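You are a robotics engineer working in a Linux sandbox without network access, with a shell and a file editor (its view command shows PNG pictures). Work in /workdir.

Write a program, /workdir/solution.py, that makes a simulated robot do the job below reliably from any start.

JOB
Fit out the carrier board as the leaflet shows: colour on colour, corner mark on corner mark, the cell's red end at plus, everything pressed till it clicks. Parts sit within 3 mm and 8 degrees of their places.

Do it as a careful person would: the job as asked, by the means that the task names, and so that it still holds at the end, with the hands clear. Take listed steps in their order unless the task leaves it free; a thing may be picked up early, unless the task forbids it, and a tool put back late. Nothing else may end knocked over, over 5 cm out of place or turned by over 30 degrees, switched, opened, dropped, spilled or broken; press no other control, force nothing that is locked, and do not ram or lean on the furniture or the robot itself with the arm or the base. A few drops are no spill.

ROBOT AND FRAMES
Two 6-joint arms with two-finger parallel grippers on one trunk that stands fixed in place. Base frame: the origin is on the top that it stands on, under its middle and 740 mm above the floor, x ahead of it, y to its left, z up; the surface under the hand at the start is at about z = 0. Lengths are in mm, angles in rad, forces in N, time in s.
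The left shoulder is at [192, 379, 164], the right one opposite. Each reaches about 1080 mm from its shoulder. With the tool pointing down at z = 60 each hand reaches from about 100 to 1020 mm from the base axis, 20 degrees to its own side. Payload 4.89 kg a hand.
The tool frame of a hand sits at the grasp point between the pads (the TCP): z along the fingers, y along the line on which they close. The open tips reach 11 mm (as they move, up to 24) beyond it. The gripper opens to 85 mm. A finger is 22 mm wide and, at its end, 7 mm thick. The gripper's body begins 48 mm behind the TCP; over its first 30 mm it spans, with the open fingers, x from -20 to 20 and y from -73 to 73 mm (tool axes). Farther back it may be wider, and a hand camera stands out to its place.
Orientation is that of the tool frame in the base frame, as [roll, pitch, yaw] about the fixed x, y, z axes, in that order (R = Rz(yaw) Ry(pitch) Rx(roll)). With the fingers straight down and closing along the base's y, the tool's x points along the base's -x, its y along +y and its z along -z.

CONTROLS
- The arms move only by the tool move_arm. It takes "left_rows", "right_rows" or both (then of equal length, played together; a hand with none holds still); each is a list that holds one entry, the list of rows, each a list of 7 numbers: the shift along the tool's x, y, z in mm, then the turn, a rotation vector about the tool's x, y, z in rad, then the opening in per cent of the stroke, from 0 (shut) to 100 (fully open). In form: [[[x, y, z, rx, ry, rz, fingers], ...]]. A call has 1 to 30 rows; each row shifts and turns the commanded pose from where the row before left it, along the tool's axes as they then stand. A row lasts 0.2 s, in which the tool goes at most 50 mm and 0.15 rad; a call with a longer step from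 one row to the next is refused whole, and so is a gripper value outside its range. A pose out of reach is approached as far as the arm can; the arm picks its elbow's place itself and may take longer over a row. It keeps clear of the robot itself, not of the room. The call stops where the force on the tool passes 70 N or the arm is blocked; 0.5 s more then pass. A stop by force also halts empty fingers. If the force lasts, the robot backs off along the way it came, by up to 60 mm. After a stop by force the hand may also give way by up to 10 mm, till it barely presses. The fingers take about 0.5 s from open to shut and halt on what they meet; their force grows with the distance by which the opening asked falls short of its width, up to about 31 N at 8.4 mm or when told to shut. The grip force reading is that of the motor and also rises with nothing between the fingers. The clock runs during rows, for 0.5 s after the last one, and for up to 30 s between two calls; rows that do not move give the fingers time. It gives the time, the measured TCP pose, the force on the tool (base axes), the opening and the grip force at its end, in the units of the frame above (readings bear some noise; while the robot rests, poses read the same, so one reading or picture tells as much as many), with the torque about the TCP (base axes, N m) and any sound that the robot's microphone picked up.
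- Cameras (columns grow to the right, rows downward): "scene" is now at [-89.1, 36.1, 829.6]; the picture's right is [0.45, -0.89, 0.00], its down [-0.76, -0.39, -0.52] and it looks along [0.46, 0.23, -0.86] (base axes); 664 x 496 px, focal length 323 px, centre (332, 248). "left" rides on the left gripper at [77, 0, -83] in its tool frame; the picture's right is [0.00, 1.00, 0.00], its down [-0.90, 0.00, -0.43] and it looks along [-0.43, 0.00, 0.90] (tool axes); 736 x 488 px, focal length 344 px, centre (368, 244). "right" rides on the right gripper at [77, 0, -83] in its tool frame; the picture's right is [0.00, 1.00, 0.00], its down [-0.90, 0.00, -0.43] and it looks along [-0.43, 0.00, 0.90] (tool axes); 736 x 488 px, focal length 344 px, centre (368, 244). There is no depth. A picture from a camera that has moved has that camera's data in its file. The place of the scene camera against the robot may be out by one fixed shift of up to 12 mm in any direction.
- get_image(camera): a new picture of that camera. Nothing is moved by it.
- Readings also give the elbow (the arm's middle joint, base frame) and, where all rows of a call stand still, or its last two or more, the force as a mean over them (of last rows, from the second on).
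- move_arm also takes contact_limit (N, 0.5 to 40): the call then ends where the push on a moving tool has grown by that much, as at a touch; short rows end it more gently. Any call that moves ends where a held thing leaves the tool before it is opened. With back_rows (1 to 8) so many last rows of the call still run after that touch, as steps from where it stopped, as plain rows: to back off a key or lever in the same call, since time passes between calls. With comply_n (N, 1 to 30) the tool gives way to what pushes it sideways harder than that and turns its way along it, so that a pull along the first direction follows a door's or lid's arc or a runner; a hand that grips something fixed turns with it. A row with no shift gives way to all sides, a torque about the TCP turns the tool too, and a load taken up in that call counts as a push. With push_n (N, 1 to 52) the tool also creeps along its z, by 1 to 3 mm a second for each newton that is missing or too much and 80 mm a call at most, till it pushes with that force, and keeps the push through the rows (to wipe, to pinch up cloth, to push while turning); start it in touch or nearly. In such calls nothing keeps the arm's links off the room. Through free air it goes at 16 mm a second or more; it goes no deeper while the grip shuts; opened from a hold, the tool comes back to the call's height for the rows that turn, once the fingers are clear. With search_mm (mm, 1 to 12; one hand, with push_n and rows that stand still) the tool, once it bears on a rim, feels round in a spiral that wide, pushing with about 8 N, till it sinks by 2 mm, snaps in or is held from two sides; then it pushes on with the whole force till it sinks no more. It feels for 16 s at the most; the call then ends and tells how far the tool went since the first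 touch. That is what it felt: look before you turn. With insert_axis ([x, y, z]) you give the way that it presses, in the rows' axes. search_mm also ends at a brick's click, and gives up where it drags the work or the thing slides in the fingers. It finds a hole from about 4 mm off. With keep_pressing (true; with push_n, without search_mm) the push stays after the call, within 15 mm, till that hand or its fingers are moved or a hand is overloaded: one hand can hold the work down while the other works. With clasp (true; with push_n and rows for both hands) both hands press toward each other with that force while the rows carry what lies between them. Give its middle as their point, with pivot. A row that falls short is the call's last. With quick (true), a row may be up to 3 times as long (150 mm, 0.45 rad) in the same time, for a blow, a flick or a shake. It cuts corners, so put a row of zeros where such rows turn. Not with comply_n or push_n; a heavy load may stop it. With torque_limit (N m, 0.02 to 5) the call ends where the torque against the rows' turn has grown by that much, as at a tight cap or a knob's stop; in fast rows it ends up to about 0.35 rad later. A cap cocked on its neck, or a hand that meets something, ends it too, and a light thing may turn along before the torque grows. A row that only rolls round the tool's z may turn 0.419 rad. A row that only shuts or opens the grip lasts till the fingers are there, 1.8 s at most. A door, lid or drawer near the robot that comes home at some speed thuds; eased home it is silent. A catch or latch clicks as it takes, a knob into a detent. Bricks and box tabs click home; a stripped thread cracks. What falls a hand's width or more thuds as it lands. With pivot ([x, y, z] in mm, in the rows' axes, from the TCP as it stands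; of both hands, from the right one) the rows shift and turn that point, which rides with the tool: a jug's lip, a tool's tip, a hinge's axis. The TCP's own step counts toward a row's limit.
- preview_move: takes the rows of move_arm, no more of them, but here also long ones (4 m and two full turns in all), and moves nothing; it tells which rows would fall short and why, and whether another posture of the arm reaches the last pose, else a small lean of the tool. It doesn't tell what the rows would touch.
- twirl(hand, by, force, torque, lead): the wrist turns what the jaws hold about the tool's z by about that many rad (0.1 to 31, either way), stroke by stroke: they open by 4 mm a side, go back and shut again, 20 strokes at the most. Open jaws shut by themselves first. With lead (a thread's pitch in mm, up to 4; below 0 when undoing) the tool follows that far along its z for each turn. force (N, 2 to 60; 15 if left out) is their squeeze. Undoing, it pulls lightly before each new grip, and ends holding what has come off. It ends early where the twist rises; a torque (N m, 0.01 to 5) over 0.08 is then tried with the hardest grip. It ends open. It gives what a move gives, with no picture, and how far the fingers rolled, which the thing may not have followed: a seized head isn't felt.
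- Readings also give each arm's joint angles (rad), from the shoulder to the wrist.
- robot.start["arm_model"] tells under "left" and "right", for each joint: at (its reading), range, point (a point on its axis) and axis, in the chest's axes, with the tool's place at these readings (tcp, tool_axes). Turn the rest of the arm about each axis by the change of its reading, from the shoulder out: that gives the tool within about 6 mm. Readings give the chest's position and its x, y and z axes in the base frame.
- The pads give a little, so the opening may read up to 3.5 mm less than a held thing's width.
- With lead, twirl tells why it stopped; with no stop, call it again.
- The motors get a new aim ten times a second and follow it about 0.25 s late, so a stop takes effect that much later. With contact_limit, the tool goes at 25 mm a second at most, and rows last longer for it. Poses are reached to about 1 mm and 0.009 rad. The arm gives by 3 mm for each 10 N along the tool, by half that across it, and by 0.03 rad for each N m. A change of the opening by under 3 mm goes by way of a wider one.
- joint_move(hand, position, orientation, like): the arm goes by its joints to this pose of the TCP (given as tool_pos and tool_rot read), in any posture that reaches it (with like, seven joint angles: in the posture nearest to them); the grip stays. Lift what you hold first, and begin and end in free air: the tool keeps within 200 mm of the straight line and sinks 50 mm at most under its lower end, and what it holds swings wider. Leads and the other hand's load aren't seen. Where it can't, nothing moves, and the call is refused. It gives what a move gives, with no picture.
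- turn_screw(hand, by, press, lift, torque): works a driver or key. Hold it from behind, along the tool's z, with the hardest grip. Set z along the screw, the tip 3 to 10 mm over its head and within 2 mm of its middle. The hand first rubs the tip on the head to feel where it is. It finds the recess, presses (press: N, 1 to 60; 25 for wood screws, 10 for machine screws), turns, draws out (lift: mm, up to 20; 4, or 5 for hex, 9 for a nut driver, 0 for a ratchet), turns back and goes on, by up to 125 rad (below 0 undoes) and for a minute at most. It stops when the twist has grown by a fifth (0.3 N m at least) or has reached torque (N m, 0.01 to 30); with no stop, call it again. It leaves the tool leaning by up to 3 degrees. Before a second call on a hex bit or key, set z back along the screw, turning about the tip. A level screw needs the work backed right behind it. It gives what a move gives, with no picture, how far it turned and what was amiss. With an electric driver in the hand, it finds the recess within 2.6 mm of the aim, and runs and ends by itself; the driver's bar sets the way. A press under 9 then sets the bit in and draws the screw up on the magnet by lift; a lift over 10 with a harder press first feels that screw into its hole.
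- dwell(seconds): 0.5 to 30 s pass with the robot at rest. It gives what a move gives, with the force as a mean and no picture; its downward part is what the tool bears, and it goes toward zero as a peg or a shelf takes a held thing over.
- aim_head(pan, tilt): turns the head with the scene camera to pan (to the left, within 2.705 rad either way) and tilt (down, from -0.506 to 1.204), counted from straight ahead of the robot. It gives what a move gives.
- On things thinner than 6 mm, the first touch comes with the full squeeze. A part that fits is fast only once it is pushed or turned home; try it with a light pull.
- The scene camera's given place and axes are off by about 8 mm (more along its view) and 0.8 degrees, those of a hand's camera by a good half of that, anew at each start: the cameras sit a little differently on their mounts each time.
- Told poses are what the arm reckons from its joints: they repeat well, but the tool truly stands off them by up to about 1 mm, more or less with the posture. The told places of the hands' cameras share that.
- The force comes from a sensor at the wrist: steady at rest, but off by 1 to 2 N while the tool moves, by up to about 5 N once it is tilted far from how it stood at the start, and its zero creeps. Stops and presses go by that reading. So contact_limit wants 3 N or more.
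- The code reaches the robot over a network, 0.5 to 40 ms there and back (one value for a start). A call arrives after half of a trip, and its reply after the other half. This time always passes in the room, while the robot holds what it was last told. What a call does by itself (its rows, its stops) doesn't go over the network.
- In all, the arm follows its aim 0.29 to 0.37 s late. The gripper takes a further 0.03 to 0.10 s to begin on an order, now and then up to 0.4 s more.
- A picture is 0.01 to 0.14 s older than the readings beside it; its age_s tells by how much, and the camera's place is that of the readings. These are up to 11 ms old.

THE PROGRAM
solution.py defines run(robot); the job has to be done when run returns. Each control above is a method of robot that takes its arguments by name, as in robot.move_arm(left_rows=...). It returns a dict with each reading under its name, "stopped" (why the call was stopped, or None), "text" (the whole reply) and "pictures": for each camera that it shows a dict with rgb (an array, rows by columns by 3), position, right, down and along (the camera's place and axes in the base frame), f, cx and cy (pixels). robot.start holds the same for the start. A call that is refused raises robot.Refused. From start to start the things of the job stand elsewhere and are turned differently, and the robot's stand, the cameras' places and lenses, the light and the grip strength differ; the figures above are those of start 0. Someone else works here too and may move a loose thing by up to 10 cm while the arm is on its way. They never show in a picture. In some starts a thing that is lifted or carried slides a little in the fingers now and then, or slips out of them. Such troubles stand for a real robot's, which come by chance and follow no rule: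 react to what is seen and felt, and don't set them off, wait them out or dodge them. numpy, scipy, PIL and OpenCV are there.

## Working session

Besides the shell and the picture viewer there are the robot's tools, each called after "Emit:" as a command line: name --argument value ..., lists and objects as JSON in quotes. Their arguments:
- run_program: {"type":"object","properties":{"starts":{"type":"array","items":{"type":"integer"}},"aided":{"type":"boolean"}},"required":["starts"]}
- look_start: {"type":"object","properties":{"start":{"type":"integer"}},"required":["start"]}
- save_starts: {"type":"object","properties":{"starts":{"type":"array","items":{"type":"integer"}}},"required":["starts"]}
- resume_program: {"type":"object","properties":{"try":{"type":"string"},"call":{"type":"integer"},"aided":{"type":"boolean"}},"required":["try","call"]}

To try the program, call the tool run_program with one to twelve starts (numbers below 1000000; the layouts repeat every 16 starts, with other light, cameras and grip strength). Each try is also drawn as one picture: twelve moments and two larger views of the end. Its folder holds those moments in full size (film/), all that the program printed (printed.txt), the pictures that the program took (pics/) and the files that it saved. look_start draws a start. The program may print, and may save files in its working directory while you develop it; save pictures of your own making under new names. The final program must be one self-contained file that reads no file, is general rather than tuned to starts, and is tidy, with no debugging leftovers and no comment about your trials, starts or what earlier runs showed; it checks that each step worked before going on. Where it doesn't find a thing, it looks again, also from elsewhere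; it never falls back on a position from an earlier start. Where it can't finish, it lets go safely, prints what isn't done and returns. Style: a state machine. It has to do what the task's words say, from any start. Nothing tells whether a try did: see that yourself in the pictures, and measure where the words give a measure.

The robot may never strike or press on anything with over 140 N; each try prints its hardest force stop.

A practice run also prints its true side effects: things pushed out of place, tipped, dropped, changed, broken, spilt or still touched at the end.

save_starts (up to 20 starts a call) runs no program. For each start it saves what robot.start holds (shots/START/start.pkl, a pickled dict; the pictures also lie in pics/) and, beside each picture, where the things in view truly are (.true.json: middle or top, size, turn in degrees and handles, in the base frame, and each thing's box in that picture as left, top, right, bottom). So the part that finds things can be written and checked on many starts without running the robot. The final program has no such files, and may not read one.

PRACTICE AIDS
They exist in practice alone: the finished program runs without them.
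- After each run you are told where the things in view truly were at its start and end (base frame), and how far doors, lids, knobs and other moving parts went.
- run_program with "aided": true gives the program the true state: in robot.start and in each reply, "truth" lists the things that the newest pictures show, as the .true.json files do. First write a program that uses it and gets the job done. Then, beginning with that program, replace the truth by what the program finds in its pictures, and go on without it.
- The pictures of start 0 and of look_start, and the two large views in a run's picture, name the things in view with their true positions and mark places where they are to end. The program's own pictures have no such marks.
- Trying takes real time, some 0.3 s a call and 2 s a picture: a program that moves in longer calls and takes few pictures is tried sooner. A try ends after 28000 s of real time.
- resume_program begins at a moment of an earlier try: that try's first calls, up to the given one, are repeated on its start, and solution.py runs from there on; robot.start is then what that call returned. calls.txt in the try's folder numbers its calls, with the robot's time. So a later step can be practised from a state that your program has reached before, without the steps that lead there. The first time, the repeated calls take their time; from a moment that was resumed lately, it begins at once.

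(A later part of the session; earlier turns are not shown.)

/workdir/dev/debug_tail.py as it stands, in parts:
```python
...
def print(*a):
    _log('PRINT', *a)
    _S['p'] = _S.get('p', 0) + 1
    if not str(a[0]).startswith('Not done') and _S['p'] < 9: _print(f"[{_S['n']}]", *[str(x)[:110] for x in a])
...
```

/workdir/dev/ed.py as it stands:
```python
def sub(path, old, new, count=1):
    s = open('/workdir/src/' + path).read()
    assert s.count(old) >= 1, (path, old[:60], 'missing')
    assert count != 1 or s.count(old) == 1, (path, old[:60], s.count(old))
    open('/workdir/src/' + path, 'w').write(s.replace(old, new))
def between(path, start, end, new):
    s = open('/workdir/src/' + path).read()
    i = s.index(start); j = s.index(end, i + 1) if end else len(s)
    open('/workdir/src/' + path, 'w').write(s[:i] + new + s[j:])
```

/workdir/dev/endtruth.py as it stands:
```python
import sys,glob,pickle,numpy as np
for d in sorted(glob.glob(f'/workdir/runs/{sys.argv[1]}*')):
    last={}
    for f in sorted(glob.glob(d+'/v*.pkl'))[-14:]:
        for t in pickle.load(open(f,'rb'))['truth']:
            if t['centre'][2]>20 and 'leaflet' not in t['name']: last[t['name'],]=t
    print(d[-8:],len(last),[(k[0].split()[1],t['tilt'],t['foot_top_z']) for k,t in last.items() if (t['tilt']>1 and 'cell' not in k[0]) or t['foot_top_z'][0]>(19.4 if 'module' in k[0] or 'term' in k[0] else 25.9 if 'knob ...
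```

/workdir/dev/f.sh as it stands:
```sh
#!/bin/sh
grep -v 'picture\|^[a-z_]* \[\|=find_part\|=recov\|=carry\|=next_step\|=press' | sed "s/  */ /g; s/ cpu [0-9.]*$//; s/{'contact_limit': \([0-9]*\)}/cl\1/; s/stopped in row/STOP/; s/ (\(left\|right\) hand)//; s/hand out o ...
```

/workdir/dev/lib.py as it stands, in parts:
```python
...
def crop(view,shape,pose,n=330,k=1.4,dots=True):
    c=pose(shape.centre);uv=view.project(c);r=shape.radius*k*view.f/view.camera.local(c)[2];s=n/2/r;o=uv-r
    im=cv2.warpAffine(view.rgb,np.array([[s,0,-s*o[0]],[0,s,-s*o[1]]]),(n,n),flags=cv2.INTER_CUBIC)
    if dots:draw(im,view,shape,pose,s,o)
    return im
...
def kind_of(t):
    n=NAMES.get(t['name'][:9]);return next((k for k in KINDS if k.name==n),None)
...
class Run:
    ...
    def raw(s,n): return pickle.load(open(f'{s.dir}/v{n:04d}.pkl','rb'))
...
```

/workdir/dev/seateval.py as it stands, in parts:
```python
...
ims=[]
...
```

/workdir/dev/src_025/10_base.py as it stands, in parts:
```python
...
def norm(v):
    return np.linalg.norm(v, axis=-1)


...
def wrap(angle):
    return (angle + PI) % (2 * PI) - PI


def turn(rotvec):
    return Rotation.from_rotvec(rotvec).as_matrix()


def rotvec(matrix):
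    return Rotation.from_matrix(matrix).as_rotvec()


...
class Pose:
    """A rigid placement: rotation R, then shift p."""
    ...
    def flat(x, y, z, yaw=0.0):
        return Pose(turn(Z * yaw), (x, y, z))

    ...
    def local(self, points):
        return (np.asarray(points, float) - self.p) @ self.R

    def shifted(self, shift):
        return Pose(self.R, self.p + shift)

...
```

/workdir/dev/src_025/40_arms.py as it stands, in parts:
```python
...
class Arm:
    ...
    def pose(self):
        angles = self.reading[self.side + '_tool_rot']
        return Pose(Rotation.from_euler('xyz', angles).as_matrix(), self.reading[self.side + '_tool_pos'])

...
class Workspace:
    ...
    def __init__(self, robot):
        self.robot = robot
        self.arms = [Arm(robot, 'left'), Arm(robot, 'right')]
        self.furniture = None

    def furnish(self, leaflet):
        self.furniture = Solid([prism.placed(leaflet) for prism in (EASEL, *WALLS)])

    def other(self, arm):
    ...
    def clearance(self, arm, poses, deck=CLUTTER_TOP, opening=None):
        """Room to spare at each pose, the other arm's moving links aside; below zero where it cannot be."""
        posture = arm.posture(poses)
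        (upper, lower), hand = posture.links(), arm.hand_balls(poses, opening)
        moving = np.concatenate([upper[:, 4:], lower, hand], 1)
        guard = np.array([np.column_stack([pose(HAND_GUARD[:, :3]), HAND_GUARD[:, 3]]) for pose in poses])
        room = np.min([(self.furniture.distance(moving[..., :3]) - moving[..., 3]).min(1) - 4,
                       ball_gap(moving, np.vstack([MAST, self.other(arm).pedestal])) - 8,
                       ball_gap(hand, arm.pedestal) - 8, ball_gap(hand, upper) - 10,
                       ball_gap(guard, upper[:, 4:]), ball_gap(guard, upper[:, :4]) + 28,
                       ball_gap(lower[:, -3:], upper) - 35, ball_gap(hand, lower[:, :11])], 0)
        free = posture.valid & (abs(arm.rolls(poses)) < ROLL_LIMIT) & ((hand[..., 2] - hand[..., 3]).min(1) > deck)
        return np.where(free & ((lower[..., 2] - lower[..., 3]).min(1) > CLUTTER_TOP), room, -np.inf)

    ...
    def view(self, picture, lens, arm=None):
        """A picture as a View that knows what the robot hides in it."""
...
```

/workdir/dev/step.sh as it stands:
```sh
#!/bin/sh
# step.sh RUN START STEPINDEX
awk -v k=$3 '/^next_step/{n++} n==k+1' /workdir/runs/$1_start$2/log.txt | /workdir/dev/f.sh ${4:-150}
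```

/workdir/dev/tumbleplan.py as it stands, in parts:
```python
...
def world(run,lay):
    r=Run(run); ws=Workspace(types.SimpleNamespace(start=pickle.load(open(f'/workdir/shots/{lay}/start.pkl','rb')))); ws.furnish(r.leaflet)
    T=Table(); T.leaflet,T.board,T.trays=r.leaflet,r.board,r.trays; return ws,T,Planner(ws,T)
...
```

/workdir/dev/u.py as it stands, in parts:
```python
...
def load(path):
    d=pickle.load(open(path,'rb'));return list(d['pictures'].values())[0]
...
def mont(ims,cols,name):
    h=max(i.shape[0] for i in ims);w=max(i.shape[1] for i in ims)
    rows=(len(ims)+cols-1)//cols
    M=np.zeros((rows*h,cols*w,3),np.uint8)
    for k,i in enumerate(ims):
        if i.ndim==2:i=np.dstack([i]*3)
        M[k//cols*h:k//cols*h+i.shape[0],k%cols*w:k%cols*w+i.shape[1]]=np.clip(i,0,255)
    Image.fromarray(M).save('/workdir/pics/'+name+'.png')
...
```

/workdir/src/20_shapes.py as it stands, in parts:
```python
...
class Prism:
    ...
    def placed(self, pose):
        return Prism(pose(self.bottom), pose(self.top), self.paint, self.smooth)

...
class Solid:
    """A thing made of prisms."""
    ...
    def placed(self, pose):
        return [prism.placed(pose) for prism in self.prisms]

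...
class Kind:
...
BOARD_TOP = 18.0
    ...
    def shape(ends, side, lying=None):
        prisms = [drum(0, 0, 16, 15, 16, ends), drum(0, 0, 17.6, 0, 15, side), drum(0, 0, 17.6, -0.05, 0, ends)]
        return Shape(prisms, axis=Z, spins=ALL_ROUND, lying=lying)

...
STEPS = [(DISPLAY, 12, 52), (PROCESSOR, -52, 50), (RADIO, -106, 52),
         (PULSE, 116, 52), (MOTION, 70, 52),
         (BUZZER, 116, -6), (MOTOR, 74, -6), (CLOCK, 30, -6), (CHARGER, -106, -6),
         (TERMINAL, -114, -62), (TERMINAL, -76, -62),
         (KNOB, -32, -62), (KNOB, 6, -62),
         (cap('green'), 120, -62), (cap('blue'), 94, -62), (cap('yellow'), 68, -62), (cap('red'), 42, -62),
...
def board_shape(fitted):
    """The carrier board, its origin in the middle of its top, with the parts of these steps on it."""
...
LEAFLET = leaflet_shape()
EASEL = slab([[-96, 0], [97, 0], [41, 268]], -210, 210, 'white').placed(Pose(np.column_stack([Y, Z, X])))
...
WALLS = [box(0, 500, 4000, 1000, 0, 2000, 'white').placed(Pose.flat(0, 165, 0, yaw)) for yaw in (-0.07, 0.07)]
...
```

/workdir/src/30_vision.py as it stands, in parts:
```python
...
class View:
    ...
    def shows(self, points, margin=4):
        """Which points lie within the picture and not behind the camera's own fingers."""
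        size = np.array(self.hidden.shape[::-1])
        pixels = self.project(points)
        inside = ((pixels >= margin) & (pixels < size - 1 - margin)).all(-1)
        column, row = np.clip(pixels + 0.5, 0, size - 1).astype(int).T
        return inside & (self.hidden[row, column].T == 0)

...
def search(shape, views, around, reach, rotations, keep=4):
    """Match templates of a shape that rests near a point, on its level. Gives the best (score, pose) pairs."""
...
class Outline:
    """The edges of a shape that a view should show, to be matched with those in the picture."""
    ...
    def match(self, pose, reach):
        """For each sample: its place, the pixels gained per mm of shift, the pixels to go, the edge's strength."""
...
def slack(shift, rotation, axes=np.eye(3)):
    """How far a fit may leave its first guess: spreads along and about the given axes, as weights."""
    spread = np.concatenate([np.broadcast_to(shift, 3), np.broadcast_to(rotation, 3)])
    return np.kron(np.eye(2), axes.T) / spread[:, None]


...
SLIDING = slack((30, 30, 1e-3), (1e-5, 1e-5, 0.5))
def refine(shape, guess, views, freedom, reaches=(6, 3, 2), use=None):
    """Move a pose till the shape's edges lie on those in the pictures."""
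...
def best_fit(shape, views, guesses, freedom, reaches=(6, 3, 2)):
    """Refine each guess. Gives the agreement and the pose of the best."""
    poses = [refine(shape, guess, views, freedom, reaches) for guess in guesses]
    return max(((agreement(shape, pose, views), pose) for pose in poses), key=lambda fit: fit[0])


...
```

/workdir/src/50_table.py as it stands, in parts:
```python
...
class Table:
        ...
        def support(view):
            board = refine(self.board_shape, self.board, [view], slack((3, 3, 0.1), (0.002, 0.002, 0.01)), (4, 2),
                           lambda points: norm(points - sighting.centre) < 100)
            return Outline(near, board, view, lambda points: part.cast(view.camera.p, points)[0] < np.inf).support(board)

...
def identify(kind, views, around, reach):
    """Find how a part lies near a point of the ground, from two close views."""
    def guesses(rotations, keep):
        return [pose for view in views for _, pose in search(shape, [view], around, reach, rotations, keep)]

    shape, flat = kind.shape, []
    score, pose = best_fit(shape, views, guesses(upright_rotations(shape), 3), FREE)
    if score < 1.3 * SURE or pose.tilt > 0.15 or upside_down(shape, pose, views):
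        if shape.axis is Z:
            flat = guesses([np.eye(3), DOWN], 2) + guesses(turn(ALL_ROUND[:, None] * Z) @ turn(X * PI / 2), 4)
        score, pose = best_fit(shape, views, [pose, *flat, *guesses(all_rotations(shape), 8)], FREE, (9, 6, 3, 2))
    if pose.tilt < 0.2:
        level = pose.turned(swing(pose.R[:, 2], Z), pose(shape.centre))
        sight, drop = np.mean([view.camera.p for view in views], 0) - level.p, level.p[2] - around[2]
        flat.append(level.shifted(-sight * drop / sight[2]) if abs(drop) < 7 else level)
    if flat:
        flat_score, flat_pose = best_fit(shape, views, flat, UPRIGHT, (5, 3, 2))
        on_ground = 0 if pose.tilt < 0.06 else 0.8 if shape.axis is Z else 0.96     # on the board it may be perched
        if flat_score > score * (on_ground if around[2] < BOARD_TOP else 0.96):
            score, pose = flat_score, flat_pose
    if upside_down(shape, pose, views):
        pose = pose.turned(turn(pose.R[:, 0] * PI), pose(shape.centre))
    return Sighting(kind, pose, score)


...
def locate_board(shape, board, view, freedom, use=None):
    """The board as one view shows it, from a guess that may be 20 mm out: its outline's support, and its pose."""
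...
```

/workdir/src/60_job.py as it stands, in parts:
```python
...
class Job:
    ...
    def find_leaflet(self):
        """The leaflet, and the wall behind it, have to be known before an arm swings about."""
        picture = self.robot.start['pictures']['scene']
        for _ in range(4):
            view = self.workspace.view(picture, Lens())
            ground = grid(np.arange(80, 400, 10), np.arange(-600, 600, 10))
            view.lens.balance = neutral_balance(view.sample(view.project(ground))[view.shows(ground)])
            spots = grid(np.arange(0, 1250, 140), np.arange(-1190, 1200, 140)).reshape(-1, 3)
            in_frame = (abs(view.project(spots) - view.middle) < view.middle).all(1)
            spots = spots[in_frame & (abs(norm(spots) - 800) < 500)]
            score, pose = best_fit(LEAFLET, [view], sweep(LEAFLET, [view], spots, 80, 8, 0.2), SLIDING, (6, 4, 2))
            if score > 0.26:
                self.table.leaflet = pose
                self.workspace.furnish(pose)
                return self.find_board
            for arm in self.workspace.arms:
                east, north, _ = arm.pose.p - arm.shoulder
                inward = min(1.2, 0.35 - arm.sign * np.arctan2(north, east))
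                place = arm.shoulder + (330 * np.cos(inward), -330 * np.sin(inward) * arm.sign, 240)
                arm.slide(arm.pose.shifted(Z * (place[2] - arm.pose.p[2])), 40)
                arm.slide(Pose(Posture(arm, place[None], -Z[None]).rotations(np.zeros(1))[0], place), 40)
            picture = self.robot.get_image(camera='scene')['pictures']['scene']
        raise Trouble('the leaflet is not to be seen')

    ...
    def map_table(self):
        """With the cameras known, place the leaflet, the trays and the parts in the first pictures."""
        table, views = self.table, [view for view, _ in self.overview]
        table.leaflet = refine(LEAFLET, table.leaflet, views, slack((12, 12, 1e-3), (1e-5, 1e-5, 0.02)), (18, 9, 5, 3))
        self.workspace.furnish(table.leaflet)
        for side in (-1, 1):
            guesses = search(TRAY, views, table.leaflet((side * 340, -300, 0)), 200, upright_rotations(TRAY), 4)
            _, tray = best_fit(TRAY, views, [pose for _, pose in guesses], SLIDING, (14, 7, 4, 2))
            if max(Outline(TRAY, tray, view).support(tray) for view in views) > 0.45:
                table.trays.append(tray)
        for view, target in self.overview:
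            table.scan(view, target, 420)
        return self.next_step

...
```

```bash
cd /workdir/dev; python - <<'E'
from ed import *
sub('60_job.py', """        table.leaflet = refine(LEAFLET, table.leaflet, views, slack((12, 12, 1e-3), (1e-5, 1e-5, 0.02)), (18, 9, 5, 3))
        self.workspace.furnish(table.leaflet)
""", """        facing = sorted(views, key=lambda view: -view.shows(table.leaflet(LEAFLET.points)).sum())[:3]
        guesses = [table.leaflet @ Pose.flat(28 * x, 28 * y, 0, 0.08 * yaw)
                   for x, y, yaw in itertools.product((0, -1, 1), repeat=3)]
        _, table.leaflet = best_fit(LEAFLET, facing, guesses, SLIDING, (18, 9, 5, 3))
        self.workspace.furnish(table.leaflet, 4)
""")
sub('60_job.py', "self.workspace.furnish(pose)", "self.workspace.furnish(pose, 22)")
sub('40_arms.py', """        self.furniture = None

    def furnish(self, leaflet):
        self.furniture = Solid([prism.placed(leaflet) for prism in (EASEL, *WALLS)])
""", """        self.furniture = self.berth = None

    def furnish(self, leaflet, berth):
        \"\"\"Place the leaflet and the wall, and say how wide a berth to give them.\"\"\"
        self.furniture, self.berth = Solid([prism.placed(leaflet) for prism in (EASEL, *WALLS)]), berth
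""")
sub('40_arms.py', "moving[..., 3]).min(1) - 4,", "moving[..., 3]).min(1) - self.berth,")
E
sed -i 's/ws.furnish(r.leaflet)/ws.furnish(r.leaflet,4)/' *.py
cat > perchset.py <<'E'
from lib import *
import re
cases=[]
for d in sorted(glob.glob('/workdir/runs/02[4678]*')):
    if not os.path.exists(d+'/world.pkl'): continue
    r=Run(os.path.basename(d)); pics=[]; s=-1; seen=set()
    for l in open(d+'/log.txt'):
        if l.startswith('next_step'): s+=1
        if ' picture ' in l: pics.append(int(l.split()[0]))
        if l.startswith(' =inspect') and len(pics)>1:
            m=re.search(r':([\d.]+)<\[(.*?)\]',l); p=np.array(m.group(2).split(),float); raw=r.raw(pics[-1])
            if raw['state']!='inspect' or r.raw(pics[-2])['state']!='inspect': continue
            kind=STEPS[s][0]; B=Pose(*raw['board'])
            for t in raw['truth']:
                c=np.array(t['centre'])
                if kind_of(t) is kind and norm((c-p)[:2])<22 and (abs(B.local(c))[:2]<(145,93)).all():
                    if any(STEPS[f][0] is kind and norm(B.local(c)[:2]-STEPS[f][1:])<8 for f in raw['fitted']): continue
                    key=(s,tuple(c))
                    if key in seen: continue
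                    seen.add(key); cases.append(dict(run=os.path.basename(d),ids=pics[-2:],step=s,t=t,score=float(m.group(1))))
pickle.dump(cases,open('perchset.pkl','wb')); print(len(cases),sum(c['score']<.4 for c in cases))
E
python perchset.py
cat > perchtest.py <<'E'
from lib import *
cases=pickle.load(open('perchset.pkl','rb')); part=int(sys.argv[1]); bad=0; T=0
for i,c in list(enumerate(cases))[part::2]:
    r=Run(c['run']); vs=[r.view(n) for n in c['ids']]; kind=STEPS[c['step']][0]; t=c['t']
    rng=np.random.default_rng(i); a=rng.uniform(0,6.28); around=np.array([t['centre'][0]+8*np.cos(a),t['centre'][1]+8*np.sin(a),BOARD_TOP])
    t0=time.time(); s=identify(kind,vs,around,16); T+=time.time()-t0
    e=norm((s.centre-t['centre'])[:2]); ez=s.pose(kind.shape.points)[:,2].min()-t['foot_top_z'][0]; et=np.degrees(s.pose.tilt)-t['tilt']
    ey=np.degrees(wrap(s.pose.yaw-np.radians(t['yaw']))) if kind.spread and t['tilt']<50 else 0
    if s.score<.4 or e>3 or abs(ez)>3 or (abs(et)>12 and kind.shape.axis is not X) or abs(ey)>10:
        bad+=1; print(i,c['run'][1:],kind.name[:6],f"was {c['score']:.2f} now {s.score:.2f} e{e:.0f} z{ez:.0f} t{et:.0f} y{ey:.0f} (tilt {t['tilt']} foot {t['foot_top_z'][0]})",flush=True)
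print('bad',bad,'of',len(cases[part::2]),f'{T:.0f}s')
E
(python perchtest.py 0 > /tmp/l0 2>&1 &) ; python perchtest.py 1; sleep 15; cat /tmp/l0
```

```text
72 8
23 24_start57 pulse  was 0.44 now 0.39 e4 z-11 t32 y-1 (tilt 0 foot 32.0)
27 24_start60 green  was 0.54 now 0.56 e1 z0 t16 y0 (tilt 141 foot 21.0)
47 27_start57 pulse  was 0.46 now 0.48 e2 z-7 t20 y-5 (tilt 0 foot 32.0)
59 28_start56 motor was 0.32 now 0.32 e2 z-8 t29 y-1 (tilt 0 foot 32.0)
61 28_start58 radio was 0.33 now 0.32 e2 z-5 t11 y1 (tilt 12 foot 28.0)
63 28_start58 knob was 0.65 now 0.65 e0 z3 t1 y0 (tilt 89 foot 15.0)
bad 6 of 36 54s
52 28_start51 knob was 0.64 now 0.63 e1 z4 t1 y0 (tilt 89 foot 15.0)
56 28_start53 pulse  was 0.39 now 0.38 e3 z-9 t11 y-0 (tilt 0 foot 32.0)
70 28_start60 clock was 0.58 now 0.58 e1 z3 t-1 y1 (tilt 49 foot 15.0)
bad 3 of 36 55s
```

```bash
cd /workdir/dev; python - <<'E'
from ed import *
sub('50_table.py', """        return [pose for view in views for _, pose in search(shape, [view], around, reach, rotations, keep)]

    shape, flat = kind.shape, []
""", """        return [pose for view, perch in itertools.product(views, perches)
                for _, pose in search(shape, [view], around + Z * perch, reach, rotations, keep)]

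    shape, flat, on_board = kind.shape, [], around[2] >= BOARD_TOP
    perches = (0, 7, 14) if on_board else (0,)      # it may lie on sockets or on other parts
""")
sub('50_table.py', """        on_ground = 0 if pose.tilt < 0.06 else 0.8 if shape.axis is Z else 0.96     # on the board it may be perched
        if flat_score > score * (on_ground if around[2] < BOARD_TOP else 0.96):
""", """        on_ground = 0 if pose.tilt < 0.06 else 0.8 if shape.axis is Z else 0.96
        if flat_score > score * (0.96 if on_board else on_ground):
""")
E
(python perchtest.py 0 > /tmp/l0 2>&1 &) ; python perchtest.py 1; sleep 25; cat /tmp/l0
```

```text
27 24_start60 green  was 0.54 now 0.56 e1 z0 t16 y0 (tilt 141 foot 21.0)
63 28_start58 knob was 0.65 now 0.65 e0 z3 t1 y0 (tilt 89 foot 15.0)
bad 2 of 36 113s
52 28_start51 knob was 0.64 now 0.63 e1 z4 t1 y0 (tilt 89 foot 15.0)
70 28_start60 clock was 0.58 now 0.58 e1 z3 t-1 y1 (tilt 49 foot 15.0)
bad 2 of 36 128s
```

```bash
cd /workdir/dev; cat seatstats.py; ./step.sh 028 56 2 | tail -22; sed -n '/^class Kind/,/^STEPS/p' ../src/20_shapes.py | cut -c1-140 | grep -v '^$' | head -40
```

```text
import re,glob,sys,collections,numpy as np
D=collections.defaultdict(list)
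for f in sorted(glob.glob(f'/workdir/runs/{sys.argv[1]}*/log.txt')):
    last=None
    for l in open(f):
        m=re.match(r'check_seat \[(.*)\]',l)
        if m: nm=m.group(1)
        m=re.match(r' =check_seat score=([\d.]+) <\[(.*?)\] y(\S+) t([\d.]+)>(.*)',l)
        if m:
            tt=re.search(r'tt (\d+)',m.group(5))
            last=(nm,float(m.group(1)),float(m.group(2).split()[2]),float(m.group(4)),int(tt.group(1)) if tt else -1)
        if l.startswith('next_step') and last:
            D[last[0].split()[-1] if 'cap' in last[0] else last[0]].append(last[1:]); last=None
for k,v in D.items():
    v=np.array(v); print(f'{k:15s} n{len(v)} score>={v[:,0].min():.2f} z',np.sort(v[:,1])[[0,len(v)//2,-2,-1]],'tilt',np.sort(v[:,2])[[len(v)//2,-2,-1]],'true',np.sort(v[:,3])[-3:])
 152 l n3 [437.2 46.4 59.4] F [-0.2 0.3 0.1] w24.0/19.0 g15 
 153 l n6 [437. 46.5 53. ] F [-0.5 0. 3.6] w24.0/19.0 g16 cl4
 154 l n3 [437.2 46.5 51.9] F [-0.3 0.3 -0.2] w30.0/30.0 g0 
 155 l n6 [436.1 46.7 96. ] F [-0.4 -0.3 -0.1] w30.0/30.0 g0 
 =insert short=1.21
 =check_seat score=0.60 <[438.4 45.7 25.2] y-92.6 t18.7> ERR [ 0.5 -0.4 1.2] yaw -0.6 tt 20
 158 l n26 [443.1 45.5 72.1] F [-0.6 -0.3 0.5] w15.2/14.5 g0 
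 159 l n11 [439.8 45. 59.2] F [0.5 0.3 4.5] w15.2/14.5 g1 cl12
 160 l n6 [440. 44.2 51.6] F [-1. -3.9 23.8] w18.0/14.5 g13 {'push_n': 28.0} heard: snap
 161 l n2 [440. 44.3 51.9] F [ 3.5 -6.5 4. ] w18.0/14.5 g13 
 162 l n2 [438.1 46.1 65.7] F [-0.3 0. 0. ] w16.4/14.5 g0 STOP 2: the held thing left the tool
 163 l n1 [440. 44.9 67.8] F [-0.6 -0.3 0.2] w14.8/14.5 g0 
 164 l n5 [438.6 45.7 97.5] F [-0.8 0. 0.1] w50.0/50.0 g0 
 =check_seat score=0.90 <[435.6 46.6 19.4] y-92.2 t8.1> ERR [-0.3 -0.5 -0.4] yaw 0.8 tt 6
 167 l n6 [436. 47.8 62.6] F [-0.3 0. 0.7] w14.8/14.5 g0 
 168 l n6 [436.1 47.8 55. ] F [ 0.6 -0.4 3. ] w14.8/14.5 g0 cl12
 169 l n6 [435.9 47.1 51.9] F [-2.1 -0.1 30.8] w15.2/14.5 g4 {'push_n': 33.0}
 170 l n2 [434.1 47.9 50.1] F [-0.2 -2.9 1.3] w24.0/14.5 g23 STOP 2: the held thing left the tool
 171 l n2 [434.3 48.9 64. ] F [0. 0.1 0.2] w14.4/14.5 g0 STOP 2: the held thing left the tool
 172 l n1 [434. 47.9 65.6] F [-0.2 -0.2 0.7] w14.0/14.5 g0 
 173 l n5 [436. 46.4 98.4] F [-0.4 -0.1 0.4] w50.4/50.0 g0 
 =check_seat score=0.59 <[435.9 46.9 18.8] y-92.5 t2.1> ERR [-0.2 -2.3 0.2] yaw -0.5 tt 10
class Kind:
    """A sort of part. Its shape stands upright on z = 0, turned as it sits on the board."""
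    name: str
    shape: Shape
    seat: float         # height of its foot above the board when it is home
    rest: float         # the same when it has been set into its socket but not pressed
    entry: float        # the same when it just clears its socket
    hold: float         # the level at which the fingers bear on it
    depths: tuple       # how far the fingertips may reach past that level, the best first
    push: float         # a force that is enough to click it home
    deck: float         # the level at which the fingertips press on it
    spread: float = 0   # their opening then; a module rocks in its socket, so it is pressed along both headers
PCB_LOW, PCB_TOP = 9.0, 10.1
ALL_ROUND = np.arange(24) * PI / 12
BOARD_TOP = 18.0
def module(name, paint, width, length, *fittings):
    inset, leg, mark = (0.9, 6.3, 'black') if paint in ('yellow', 'white') else (0.2, 7.5, 'white')
    prisms = [box(0, 0, width, length, PCB_LOW, PCB_TOP, paint),
              box(3 - width / 2, 0, 4, length - 5, 0, PCB_LOW, 'black'),
              box(width / 2 - 3, 0, 4, length - 10, 0, PCB_LOW, 'black'),
              corner_mark(inset - width / 2, length / 2 - inset, leg, PCB_TOP, mark), *fittings]
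    spread = np.clip(np.ptp(fittings[0].top[:, 0]) + 2.5, 13, 21)
    return Kind(name, Shape(prisms), 0.4, 5.4, 8.4, 9.3, (5, 3.2, 1.8), 28, PCB_TOP, spread)
def chip(y, width, length, top, paint):
    return box(0, y, width, length, PCB_TOP, top, paint)
def cap(paint):
    shape = Shape([drum(0, 0, 14, 0, 10, paint)], axis=Z, spins=ALL_ROUND)
    return Kind(paint + ' cap', shape, 4.4, 5.2, 9.5, 7, (4.5, 2.5, 0.5), 15, 10)
def knob():
    """Bare metal: bright where it faces up, dull elsewhere."""
    def shape(ends, side, lying=None):
        prisms = [drum(0, 0, 16, 15, 16, ends), drum(0, 0, 17.6, 0, 15, side), drum(0, 0, 17.6, -0.05, 0, ends)]
        return Shape(prisms, axis=Z, spins=ALL_ROUND, lying=lying)
    return Kind('knob', shape('silver', 'dull', shape('dull', 'silver')), 6.7, 8.0, 19.0, 10, (6, 3, 0), 12, 16)
def terminal_block():
    faces = [Pose(turn(Z * yaw) @ turn(X * PI / 2)) for yaw in (0, PI)]
    prisms = [box(0, 0, 20.7, 12.7, 8, 20, 'green'), box(0, 0, 19, 8, 0, 8, 'green')]
    for x in (-7.5, -2.5, 2.5, 7.5):
        prisms += [drum(x, 0, 3.6, 20, 20.1, 'silver'), *map(box(x, 13, 3.2, 4, 6.35, 6.4, 'black').placed, faces)]
    return Kind('terminal block', Shape(prisms, spins=(0, PI)), 0.6, 2.0, 8.4, 14, (4, 1.5, -1), 16, 20)
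```

```bash
cd /workdir/dev; python seatstats.py '02[124678]'; cat seateval.py | head -40; python - <<'E'
from lib import *
r=Run('028_start56'); ims=[]
for n in (156,165,174):
    v=r.view(n); B=Pose(*v.d['board']); k,x,y=STEPS[2]
    ims.append(crop(v,k.shape,B@Pose.flat(x,y,k.seat),450,1.8,False))
    print([(t['centre'],t['tilt'],t['foot_top_z']) for t in v.d['truth'] if kind_of(t) is k])
mont(ims,3,'a')
E
```

```text
display         n44 score>=0.82 z [17.  18.1 19.1 19.1] tilt [0.8 1.3 1.3] true [0. 0. 0.]
processor       n44 score>=0.56 z [17.  18.2 23.1 23.2] tilt [1.  4.8 5.2] true [1. 1. 1.]
radio           n43 score>=0.59 z [16.9 18.  18.7 18.8] tilt [0.9 2.1 2.2] true [ 1.  1. 10.]
pulse sensor    n44 score>=0.80 z [17.1 18.2 18.9 20.1] tilt [1.  2.1 2.8] true [1. 1. 1.]
motion sensor   n43 score>=0.79 z [17.2 17.9 18.7 18.8] tilt [1.  1.9 2.2] true [0. 0. 1.]
buzzer          n44 score>=0.79 z [17.2 18.  18.9 20.5] tilt [ 1.5  5.8 11.5] true [ 2.  6. 11.]
motor           n44 score>=0.76 z [17.3 18.1 18.9 19.5] tilt [1.  1.7 2.8] true [1. 2. 3.]
clock           n42 score>=0.74 z [17.6 18.5 19.1 19.3] tilt [0.9 2.6 2.6] true [0. 0. 1.]
charger         n42 score>=0.77 z [17.5 18.1 19.1 19.9] tilt [1.2 2.3 2.7] true [1. 1. 1.]
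terminal block  n86 score>=0.64 z [17.4 18.5 19.4 20. ] tilt [0.8 2.4 4.3] true [0. 0. 0.]
knob            n86 score>=0.53 z [24.6 25.3 26.  26.2] tilt [2.1 4.6 5.1] true [0. 0. 0.]
cap             n173 score>=0.15 z [21.3 22.  22.7 23.4] tilt [1.3 5.  6. ] true [ 90.  90. 133.]
cell            n43 score>=0.66 z [21.6 22.  22.7 23. ] tilt [0.9 4.2 5.2] true [ 10.  15. 133.]
from lib import *
ims=[]
for nm in sorted(os.path.basename(d) for d in glob.glob('/workdir/runs/021*')):
    r=Run(nm); r.dir='/workdir/runs/'+nm; k0=0
    for n in r.ids:
        d=r.raw(n)
        if d['step']==int(sys.argv[1]) and d['state']=='check_seat':
            k0+=1
            if k0!=2: continue
            kind,x,y=STEPS[d['step']]
            view=r.view(n); b=Pose(*d['board']); site=b((x,y,0))
            _,board=locate_board(board_shape([STEPS[i] for i in d['fitted']]),b,view,slack((8,8,.1),(.002,.002,.04)),lambda p:norm(p-site)<130)
            home=board@Pose.flat(x,y,kind.seat)
            guesses=[home]+[home@Pose(turn(X*rock),Z*(kind.rest-kind.seat)) for rock in (0,-.3,.3)]
            fr=slack((0.15,0.3,1),(0.1,0.05,0.01),board.R)
            fits=[refine(kind.shape,g,[view],fr,(5,3,2)) for g in guesses]
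            print(nm[4:],[t['tilt'] for t in d['truth'] if kind_of(t) is kind],*[f'{Outline(kind.shape,f,view).support(f):.2f}/{agreement(kind.shape,f,[view]):.2f} z{f.p[2]:.1f} t{np.degrees(f.tilt):.0f} |' for f in fits])
            if len(ims)<8: ims+=[crop(view,kind.shape,f,360,1.3) for f in fits[:2]]
mont([np.clip(255*(i/255.)**.6,0,255) for i in ims],4,'a')
[([440.0, 46.0, 32.0], 20, [19.0, 44.0])]
[([436.0, 48.0, 26.0], 6, [18.0, 34.0])]
[([436.0, 49.0, 27.0], 10, [18.0, 35.0])]
```

View /workdir/pics/a.png

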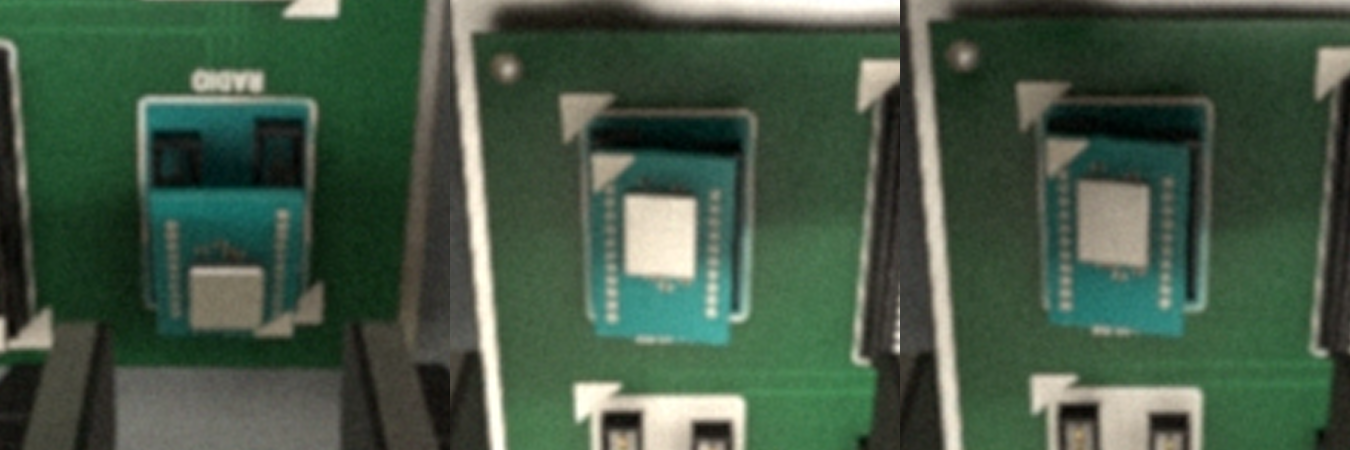

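```bash
cd /workdir/dev; cat > pressstats.py <<'E'
import re,glob,sys,collections,numpy as np
N=collections.defaultdict(list)
for f in sorted(glob.glob(f'/workdir/runs/{sys.argv[1]}*/log.txt')):
    ev=[];st=''
    for l in list(open(f))+['next_step [']:
        m=re.match(r'(\w+) \[(.*)\]',l)
        if m: st=m.group(1); nm=m.group(2) if st!='next_step' else None or locals().get('nm')
        if st=='press' and 'push_n' in l:
            w=re.search(r'w([\d.]+)/([\d.]+)',l); d=float(w.group(1))-float(w.group(2)); ev.append('P'+('*' if 'snap' in l else '')+(f'(+{d:.0f})' if d>1.8 else ''))
        elif 'snap' in l: ev.append('*')
        if l.startswith(' =check_seat'):
            tt=re.search(r'tt (\d+)',l); s=re.search(r'score=([\d.]+)',l); ev.append(f"t{tt.group(1) if tt else '?'}")
        if l.startswith('next_step') and ev:
            n=sum(e[0]=='P' for e in ev); N[nm].append(n)
            if n>1 or any('(+' in e for e in ev): print(f[14:-8].replace('_start',':'),nm[:8],*ev)
            ev=[]
for k,v in N.items(): print(k,np.bincount(v),end=' | ')
E
python pressstats.py '02[4678]'; python endtruth.py 028 | cut -c1-220
```

```text
024:35 buzzer t40 P*(+10) t0 P t3 P(+4) t8 P t2
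024:35 motor t22 P t18 P t9 P* t1
024:49 buzzer t31 P* t1 P t2 P t1 P t2
024:52 buzzer t26 P* t5 P t1
024:57 processo t12 P*(+12) t0
024:60 display t5 P*(+3) t0
024:60 processo t14 P*(+2) t0
024:60 pulse se t13 P*(+4) t0
024:60 motion s t35 P t25 P* t0
026:201 charger t27 P t1 P* t0
026:203 pulse se t23 P*(+4) t0
027:49 buzzer t23 P* t2 P t1 P t2 P t1
027:52 buzzer t18 P*(+3) t3 P t2
027:55 processo t17 P t4 P* t0
027:55 buzzer t31 P*(+10) t0
027:55 motor t28 P t12 P* t0
028:51 pulse se t30 P*(+2) t0
028:51 motion s t40 P*(+11) t41 P* t0
028:52 buzzer t29 P* t3 P t2
028:54 buzzer t31 P* t3 P t0
028:56 radio t20 P*(+4) t6 P t10
028:56 motor t0 P t3 P t4 P t8 P(+2) t7 t13 P* t0
028:58 radio t20 P(+4) t29 P* t1
028:59 charger t27 P t3 P* t0
028:60 display t17 P*(+2) t0
028:60 pulse se t19 P*(+2) t0
028:60 motion s t38 P*(+2) t0
display [ 0 24] | processor [ 0 23  1] | radio [ 0 21  2] | pulse sensor [ 0 24] | motion sensor [ 0 21  2] | buzzer [ 0 17  4  0  3] | motor [ 0 21  1  1  0  1] | clock [ 0 22] | charger [ 0 20  2] | terminal block [ 8 39] | knob [45  1] | green cap [24] | blue cap [24] | yellow cap [24] | red cap [23] | cell [ 0 23] | _start51 15 []
_start52 13 []
_start53 15 []
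_start54 15 []
_start56 14 [('radio', 10, [18.0, 35.0])]
_start58 15 []
_start59 14 []
_start60 14 []
```

```bash
cd /workdir/dev; cat > seatset.py <<'E'
from lib import *
import re
out=[]; shapes={}
for d in sorted(glob.glob('/workdir/runs/02[124678]*')):
    if not os.path.exists(d+'/world.pkl'): continue
    r=Run(os.path.basename(d))
    if r.dir!=d: continue
    st=''
    for l in open(d+'/log.txt'):
        m=re.match(r'(\w+) \[',l)
        if m: st=m.group(1)
        if st=='check_seat' and ' picture ' in l:
            n=int(l.split()[0])
            if n not in r.ids: continue
            raw=r.raw(n); kind,x,y=STEPS[raw['step']]; ts=[t for t in raw['truth'] if kind_of(t) is kind]
            if not kind.spread or not ts or ts[0]['tilt']>13 or ts[0]['foot_top_z'][0]>21: continue
            key=tuple(raw['fitted'])
            if key not in shapes: shapes[key]=board_shape([STEPS[i] for i in key])
            v=r.view(n); b=Pose(*raw['board']); site=b((x,y,0))
            _,board=locate_board(shapes[key],b,v,slack((8,8,.1),(.002,.002,.04)),lambda p:norm(p-site)<130)
            flat=Pose.flat(*board.p[:2],BOARD_TOP,board.yaw); flat=flat.shifted(board((x,y,0))-flat((x,y,0)))
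            out.append(dict(run=os.path.basename(d),n=n,step=raw['step'],t=ts[0],board=(flat.R,flat.p)))
pickle.dump(out,open('seatset.pkl','wb')); print(len(out),np.bincount([c['t']['tilt'] for c in out]))
E
time python seatset.py
cat > seattest.py <<'E'
from lib import *
S=pickle.load(open('seatset.pkl','rb')); runs={}
def old(kind,home,view):
    guesses=[home]+[home@Pose(turn(X*rock),Z*(kind.rest-kind.seat)) for rock in (0,-.3,.3)]
    fr=slack((0.15,0.3,1),(0.1,0.05,0.01),home.R)
    fits=[refine(kind.shape,g,[view],fr,(5,3,2)) for g in guesses]; sc=[Outline(kind.shape,f,view).support(f) for f in fits]
    i=np.argmax(np.add(sc,[.15,0,0,0])); return sc[i],fits[i]
def new(kind,home,view,fr=((0.5,0.4,1),(0.1,0.1,0.02))):
    guesses=[home]+[home@Pose(turn(Y*rock),Z*1.5) for rock in (-.17,.17)]+[home@Pose(turn(X*rock),Z*(kind.rest-kind.seat)) for rock in (0,-.3,.3)]
    fr=slack(*fr,home.R)
    fits=[refine(kind.shape,g,[view],fr,(5,3,2)) for g in guesses]; sc=[Outline(kind.shape,f,view).support(f) for f in fits]
    i=np.argmax(np.add(sc,[.15,.1,.1,0,0,0])); return sc[i],fits[i]
def flat(kind,home,view):
    f=refine(kind.shape,home,[view],slack((.3,.3,.3),(.003,.003,.01),home.R),(3,2)); return Outline(kind.shape,f,view).support(f),f
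M=dict(old=old,new=new,tight=lambda *a:new(*a,((0.15,0.3,1),(0.1,0.05,0.01))),flat=flat); res=[]
for c in S:
    if c['run'] not in runs: runs[c['run']]=Run(c['run'])
    v=runs[c['run']].view(c['n']); kind,x,y=STEPS[c['step']]; home=Pose(*c['board'])@Pose.flat(x,y,kind.seat)
    o={}
    for k,f in M.items():
        s,p=f(kind,home,v); o[k]=(s,*np.degrees(rotvec(home.R.T@p.R)),*(home.local(p(kind.shape.centre))-kind.shape.centre))
    res.append((c,o))
pickle.dump(res,open('seatres.pkl','wb'))
E
time python seattest.py
cat > seatshow.py <<'E'
import pickle,numpy as np
np.set_printoptions(precision=1,suppress=True,linewidth=200)
res=pickle.load(open('seatres.pkl','rb'))
F=lambda v:f'{v[0]:.2f} r{v[1]:.0f},{v[2]:.0f},{v[3]:.0f} d{v[4]:.1f},{v[5]:.1f},{v[6]:.1f}'
for k in res[0][1]:
    A=np.array([o[k] for c,o in res if c['t']['tilt']<=1 and c['t']['foot_top_z'][0]<19.5]); t=np.hypot(A[:,1],A[:,2])
    print(k,len(A),'score',np.percentile(A[:,0],[0,1,5,50])*100,'tilt',np.percentile(t,[50,95,99,100]),'dx',np.percentile(abs(A[:,4]),[50,99,100]),'dy',np.percentile(abs(A[:,5]),[50,99,100]),'dz',np.percentile(A[:,6],[0,50,99,100]))
for c,o in sorted(res,key=lambda r:r[0]['t']['tilt']):
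    if c['t']['tilt']>2 or c['t']['foot_top_z'][0]>19.5: print(c['run'][1:].replace('_start',':'),c['step'],'T',c['t']['tilt'],int(c['t']['foot_top_z'][0]),*[F(o[k]) for k in ('tight','new','flat')],sep=' | ')
E
python seatshow.py
```

```text
449 [349  38  17   8   5   1   2   2   1   3   2   8   7   6]
old 386 score [26.3 52.7 58.4 81.7] tilt [0.9 2.  3.4 9.3] dx [0.  0.2 0.2] dy [0.1 0.4 0.6] dz [-1.6 -0.4  0.7  1.2]
new 386 score [27.1 53.  59.6 81.8] tilt [1.2 2.9 4.  9.7] dx [0.1 0.4 1.2] dy [0.2 0.5 0.6] dz [-1.7 -0.4  0.9  1.8]
tight 386 score [26.3 52.7 58.4 81.7] tilt [0.9 2.  3.4 9.3] dx [0.  0.2 0.2] dy [0.1 0.4 0.6] dz [-1.6 -0.4  0.7  1.2]
flat 386 score [21.2 52.4 58.  81. ] tilt [0.  0.1 0.1 0.1] dx [0.1 0.3 0.3] dy [0.2 0.5 0.5] dz [-0.6 -0.1  0.2  0.2]
27:57 | 6 | T | 0 | 20 | 0.81 r-0,0,-1 d0.0,0.2,1.1 | 0.82 r0,-0,-1 d0.0,0.4,0.8 | 0.81 r0,0,-1 d0.0,0.6,0.4
22:35 | 1 | T | 2 | 21 | 0.72 r-2,-0,0 d0.0,0.1,2.3 | 0.74 r-2,-0,0 d0.1,0.0,2.4 | 0.61 r-0,0,0 d-0.0,0.8,0.5
21:3 | 6 | T | 3 | 18 | 0.83 r3,1,0 d0.1,0.2,-0.1 | 0.84 r3,0,0 d0.2,0.3,-0.3 | 0.83 r0,0,0 d0.2,0.1,0.0
22:17 | 7 | T | 3 | 21 | 0.73 r-4,-4,-0 d0.1,0.6,2.8 | 0.75 r-3,-5,-0 d0.7,0.6,1.8 | 0.41 r-0,0,-0 d0.2,0.3,0.2
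22:35 | 5 | T | 3 | 18 | 0.90 r-3,2,0 d0.1,0.4,-0.2 | 0.90 r-3,2,0 d0.1,0.5,-0.5 | 0.88 r-0,0,-0 d0.2,0.4,-0.0
24:35 | 5 | T | 3 | 18 | 0.93 r-0,3,-0 d0.2,0.2,-0.7 | 0.92 r-0,3,-0 d0.3,0.3,-0.8 | 0.87 r-0,0,-0 d0.4,0.1,-0.1
27:52 | 5 | T | 3 | 19 | 0.84 r2,-3,0 d-0.1,-0.3,0.5 | 0.84 r2,-4,0 d-0.1,-0.4,0.2 | 0.83 r0,-0,-0 d-0.3,-0.5,0.1
28:52 | 5 | T | 3 | 18 | 0.83 r1,-4,0 d-0.2,-0.1,-0.6 | 0.83 r1,-4,-0 d-0.3,-0.2,-0.7 | 0.77 r0,-0,-0 d-0.3,0.0,-0.1
28:54 | 5 | T | 3 | 18 | 0.81 r1,3,0 d0.2,-0.2,-0.2 | 0.82 r0,4,0 d0.2,-0.2,-0.2 | 0.77 r0,0,0 d0.3,-0.1,-0.0
28:59 | 8 | T | 3 | 21 | 0.79 r1,-1,0 d-0.1,-0.4,2.2 | 0.80 r1,-1,0 d-0.1,-0.6,1.9 | 0.68 r0,0,-0 d-0.0,-0.9,0.5
22:42 | 1 | T | 4 | 21 | 0.57 r-3,-1,-1 d-0.1,0.1,2.0 | 0.60 r-3,-0,-1 d-0.3,0.1,1.9 | 0.43 r-0,-0,-0 d-0.2,0.4,0.2
24:49 | 7 | T | 4 | 21 | 0.74 r0,-5,-0 d0.0,-0.1,2.2 | 0.74 r-0,-5,-0 d0.3,-0.2,1.8 | 0.59 r-0,-0,-0 d0.4,-0.1,0.4
24:50 | 1 | T | 4 | 21 | 0.78 r3,1,-0 d0.0,0.2,5.7 | 0.78 r3,1,-0 d0.1,0.3,5.7 | 0.42 r0,0,0 d-0.1,-0.4,0.1
27:55 | 1 | T | 4 | 20 | 0.64 r-4,0,0 d-0.0,0.2,1.8 | 0.71 r-4,-0,0 d0.4,-0.4,3.0 | 0.51 r-0,0,-0 d-0.1,0.4,0.2
28:58 | 5 | T | 4 | 21 | 0.90 r-2,-3,0 d-0.2,0.7,2.0 | 0.91 r-2,-3,1 d-0.2,0.9,1.5 | 0.79 r-0,-0,0 d-0.3,0.9,0.3
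24:52 | 5 | T | 5 | 18 | 0.80 r0,-6,0 d-0.3,-0.2,-0.3 | 0.79 r0,-6,-0 d-0.4,-0.3,-0.4 | 0.70 r0,-0,-0 d-0.4,-0.0,-0.1
21:10 | 5 | T | 6 | 19 | 0.79 r-3,5,0 d0.5,0.4,1.0 | 0.84 r-3,4,-0 d0.8,0.4,1.1 | 0.72 r-0,0,-0 d0.7,0.7,0.4
28:56 | 2 | T | 6 | 18 | 0.75 r-1,-8,-0 d-0.5,-0.3,0.9 | 0.76 r-1,-6,-1 d-0.8,-0.1,1.5 | 0.42 r0,-0,-0 d0.4,-0.2,0.1
22:21 | 5 | T | 7 | 19 | 0.76 r4,-8,-0 d-0.5,0.5,1.4 | 0.81 r4,-8,0 d-0.7,0.6,1.1 | 0.58 r0,0,0 d-0.6,0.6,0.2
22:35 | 5 | T | 7 | 18 | 0.96 r7,1,0 d0.1,-0.3,-1.0 | 0.96 r7,1,0 d0.1,-0.3,-1.0 | 0.88 r0,0,0 d0.1,-0.5,-0.1
24:35 | 5 | T | 8 | 18 | 0.87 r-1,8,-0 d0.6,0.5,0.1 | 0.93 r-1,5,-1 d1.1,0.4,0.6 | 0.82 r-0,0,-1 d1.0,0.6,0.2
22:21 | 1 | T | 9 | 21 | 0.53 r-9,0,0 d-0.1,1.6,6.1 | 0.53 r-9,1,-0 d-0.4,1.6,5.6 | 0.18 r-0,-0,-0 d0.2,-0.2,-0.1
24:35 | 6 | T | 9 | 18 | 0.69 r1,-0,0 d0.0,0.2,0.5 | 0.80 r-9,-0,0 d0.2,0.2,1.9 | 0.69 r0,0,0 d0.0,0.2,0.1
28:59 | 1 | T | 9 | 21 | 0.68 r-11,-0,1 d-0.2,1.7,5.7 | 0.69 r-11,-0,1 d-0.5,1.6,5.1 | 0.33 r0,-0,0 d-0.5,-0.5,0.2
22:19 | 1 | T | 10 | 21 | 0.78 r-12,-1,0 d-0.1,0.2,3.5 | 0.78 r-12,-1,0 d-0.0,0.3,3.6 | 0.51 r-0,-0,-0 d-0.2,0.5,0.1
28:56 | 2 | T | 10 | 18 | 0.78 r-1,-10,-0 d-1.0,-0.2,1.3 | 0.78 r-1,-10,-0 d-1.0,-0.2,1.2 | 0.48 r0,-0,-0 d0.6,-0.3,0.1
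21:3 | 0 | T | 11 | 21 | 0.80 r11,-1,0 d-0.2,-1.3,6.8 | 0.81 r11,0,1 d-0.5,-1.3,6.1 | 0.17 r-0,0,-0 d-0.1,-0.4,-0.0
21:3 | 5 | T | 11 | 17 | 0.91 r11,3,-1 d0.2,-0.3,-0.7 | 0.92 r11,2,-1 d0.2,-0.3,-0.5 | 0.77 r0,0,-0 d0.3,-0.5,-0.0
22:26 | 1 | T | 11 | 20 | 0.71 r-10,-0,-0 d-0.0,0.2,2.6 | 0.71 r-10,0,-0 d-0.1,0.2,2.6 | 0.51 r-0,-0,-0 d-0.1,0.2,0.2
24:35 | 1 | T | 11 | 20 | 0.73 r-11,-0,0 d-0.1,0.3,2.8 | 0.73 r-11,0,0 d-0.2,0.4,2.8 | 0.54 r-0,-0,-1 d-0.3,0.5,0.1
24:52 | 0 | T | 11 | 21 | 0.85 r11,-0,0 d0.1,-1.3,6.5 | 0.85 r11,-0,0 d0.3,-1.4,6.3 | 0.24 r-0,0,0 d0.2,-0.4,0.0
26:201 | 0 | T | 11 | 21 | 0.83 r11,0,-0 d-0.1,-1.5,6.2 | 0.83 r11,0,0 d-0.4,-1.5,5.9 | 0.22 r-0,-0,0 d-0.2,0.2,0.0
26:203 | 1 | T | 11 | 21 | 0.66 r-12,-1,0 d-0.2,0.3,3.3 | 0.67 r-13,1,0 d-0.3,0.3,3.4 | 0.43 r-0,-0,-1 d-0.4,0.6,0.0
28:53 | 1 | T | 11 | 20 | 0.65 r-13,1,1 d-0.1,1.6,5.5 | 0.65 r-13,1,1 d-0.4,1.6,5.0 | 0.26 r0,-0,0 d-0.2,-0.4,0.2
21:13 | 1 | T | 12 | 20 | 0.80 r-14,0,1 d-0.2,0.3,3.7 | 0.79 r-13,1,1 d-0.3,0.3,3.6 | 0.49 r-0,-0,-0 d-0.4,0.4,0.1
21:15 | 0 | T | 12 | 20 | 0.84 r11,1,0 d-0.1,-1.3,5.8 | 0.84 r11,1,0 d-0.3,-1.3,5.4 | 0.24 r0,-0,0 d0.1,0.6,0.0
21:4 | 1 | T | 12 | 21 | 0.64 r-14,1,0 d0.0,0.1,3.2 | 0.62 r-12,-0,1 d0.2,0.1,2.8 | 0.43 r-0,-0,-0 d0.0,0.5,0.0
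22:23 | 2 | T | 12 | 21 | 0.74 r-13,0,0 d0.1,1.7,5.9 | 0.74 r-12,-0,0 d0.5,1.8,5.3 | 0.21 r-0,-0,0 d-0.2,-0.5,0.0
22:35 | 5 | T | 12 | 18 | 0.87 r-11,1,0 d0.0,0.7,0.9 | 0.89 r-11,1,0 d0.0,0.9,0.4 | 0.74 r0,0,0 d0.0,0.3,0.0
24:57 | 1 | T | 12 | 20 | 0.62 r-13,1,1 d-0.1,1.9,5.9 | 0.62 r-13,1,1 d-0.2,1.9,5.7 | 0.26 r0,-0,-0 d-0.5,-0.4,0.3
27:55 | 6 | T | 12 | 18 | 0.55 r-6,-0,-0 d0.0,0.3,-0.8 | 0.71 r12,1,1 d0.1,-0.2,1.5 | 0.44 r-0,0,0 d0.0,0.3,-0.1
22:16 | 1 | T | 13 | 19 | 0.72 r-16,1,0 d-0.0,0.3,3.5 | 0.71 r-16,1,-0 d-0.0,0.3,3.5 | 0.47 r-0,-0,-1 d-0.1,0.6,0.0
22:17 | 1 | T | 13 | 20 | 0.65 r-13,0,0 d-0.1,2.1,6.2 | 0.65 r-13,0,0 d-0.3,2.1,5.8 | 0.29 r0,0,0 d-0.3,-0.5,0.2
22:26 | 2 | T | 13 | 21 | 0.68 r-13,-1,0 d0.0,2.0,5.9 | 0.69 r-13,-1,1 d0.0,2.0,5.9 | 0.29 r0,0,-0 d-0.3,-0.2,0.0
26:201 | 1 | T | 13 | 19 | 0.62 r-14,1,1 d-0.1,2.0,5.7 | 0.62 r-14,1,1 d-0.4,1.9,5.2 | 0.28 r0,0,-0 d-0.4,-0.5,0.3
27:57 | 1 | T | 13 | 19 | 0.61 r-14,1,0 d-0.1,2.0,5.8 | 0.61 r-14,1,0 d-0.5,2.0,5.3 | 0.28 r0,0,0 d-0.4,-0.3,0.2
28:56 | 6 | T | 13 | 21 | 0.71 r-12,-1,-0 d-0.1,1.8,7.1 | 0.70 r-13,0,0 d-0.5,1.7,6.3 | 0.22 r-0,0,-0 d-0.4,0.1,0.1
real	3m6.248s
user	5m53.549s
sys	0m11.867s

real	2m28.647s
user	2m28.656s
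sys	0m0.212s
```

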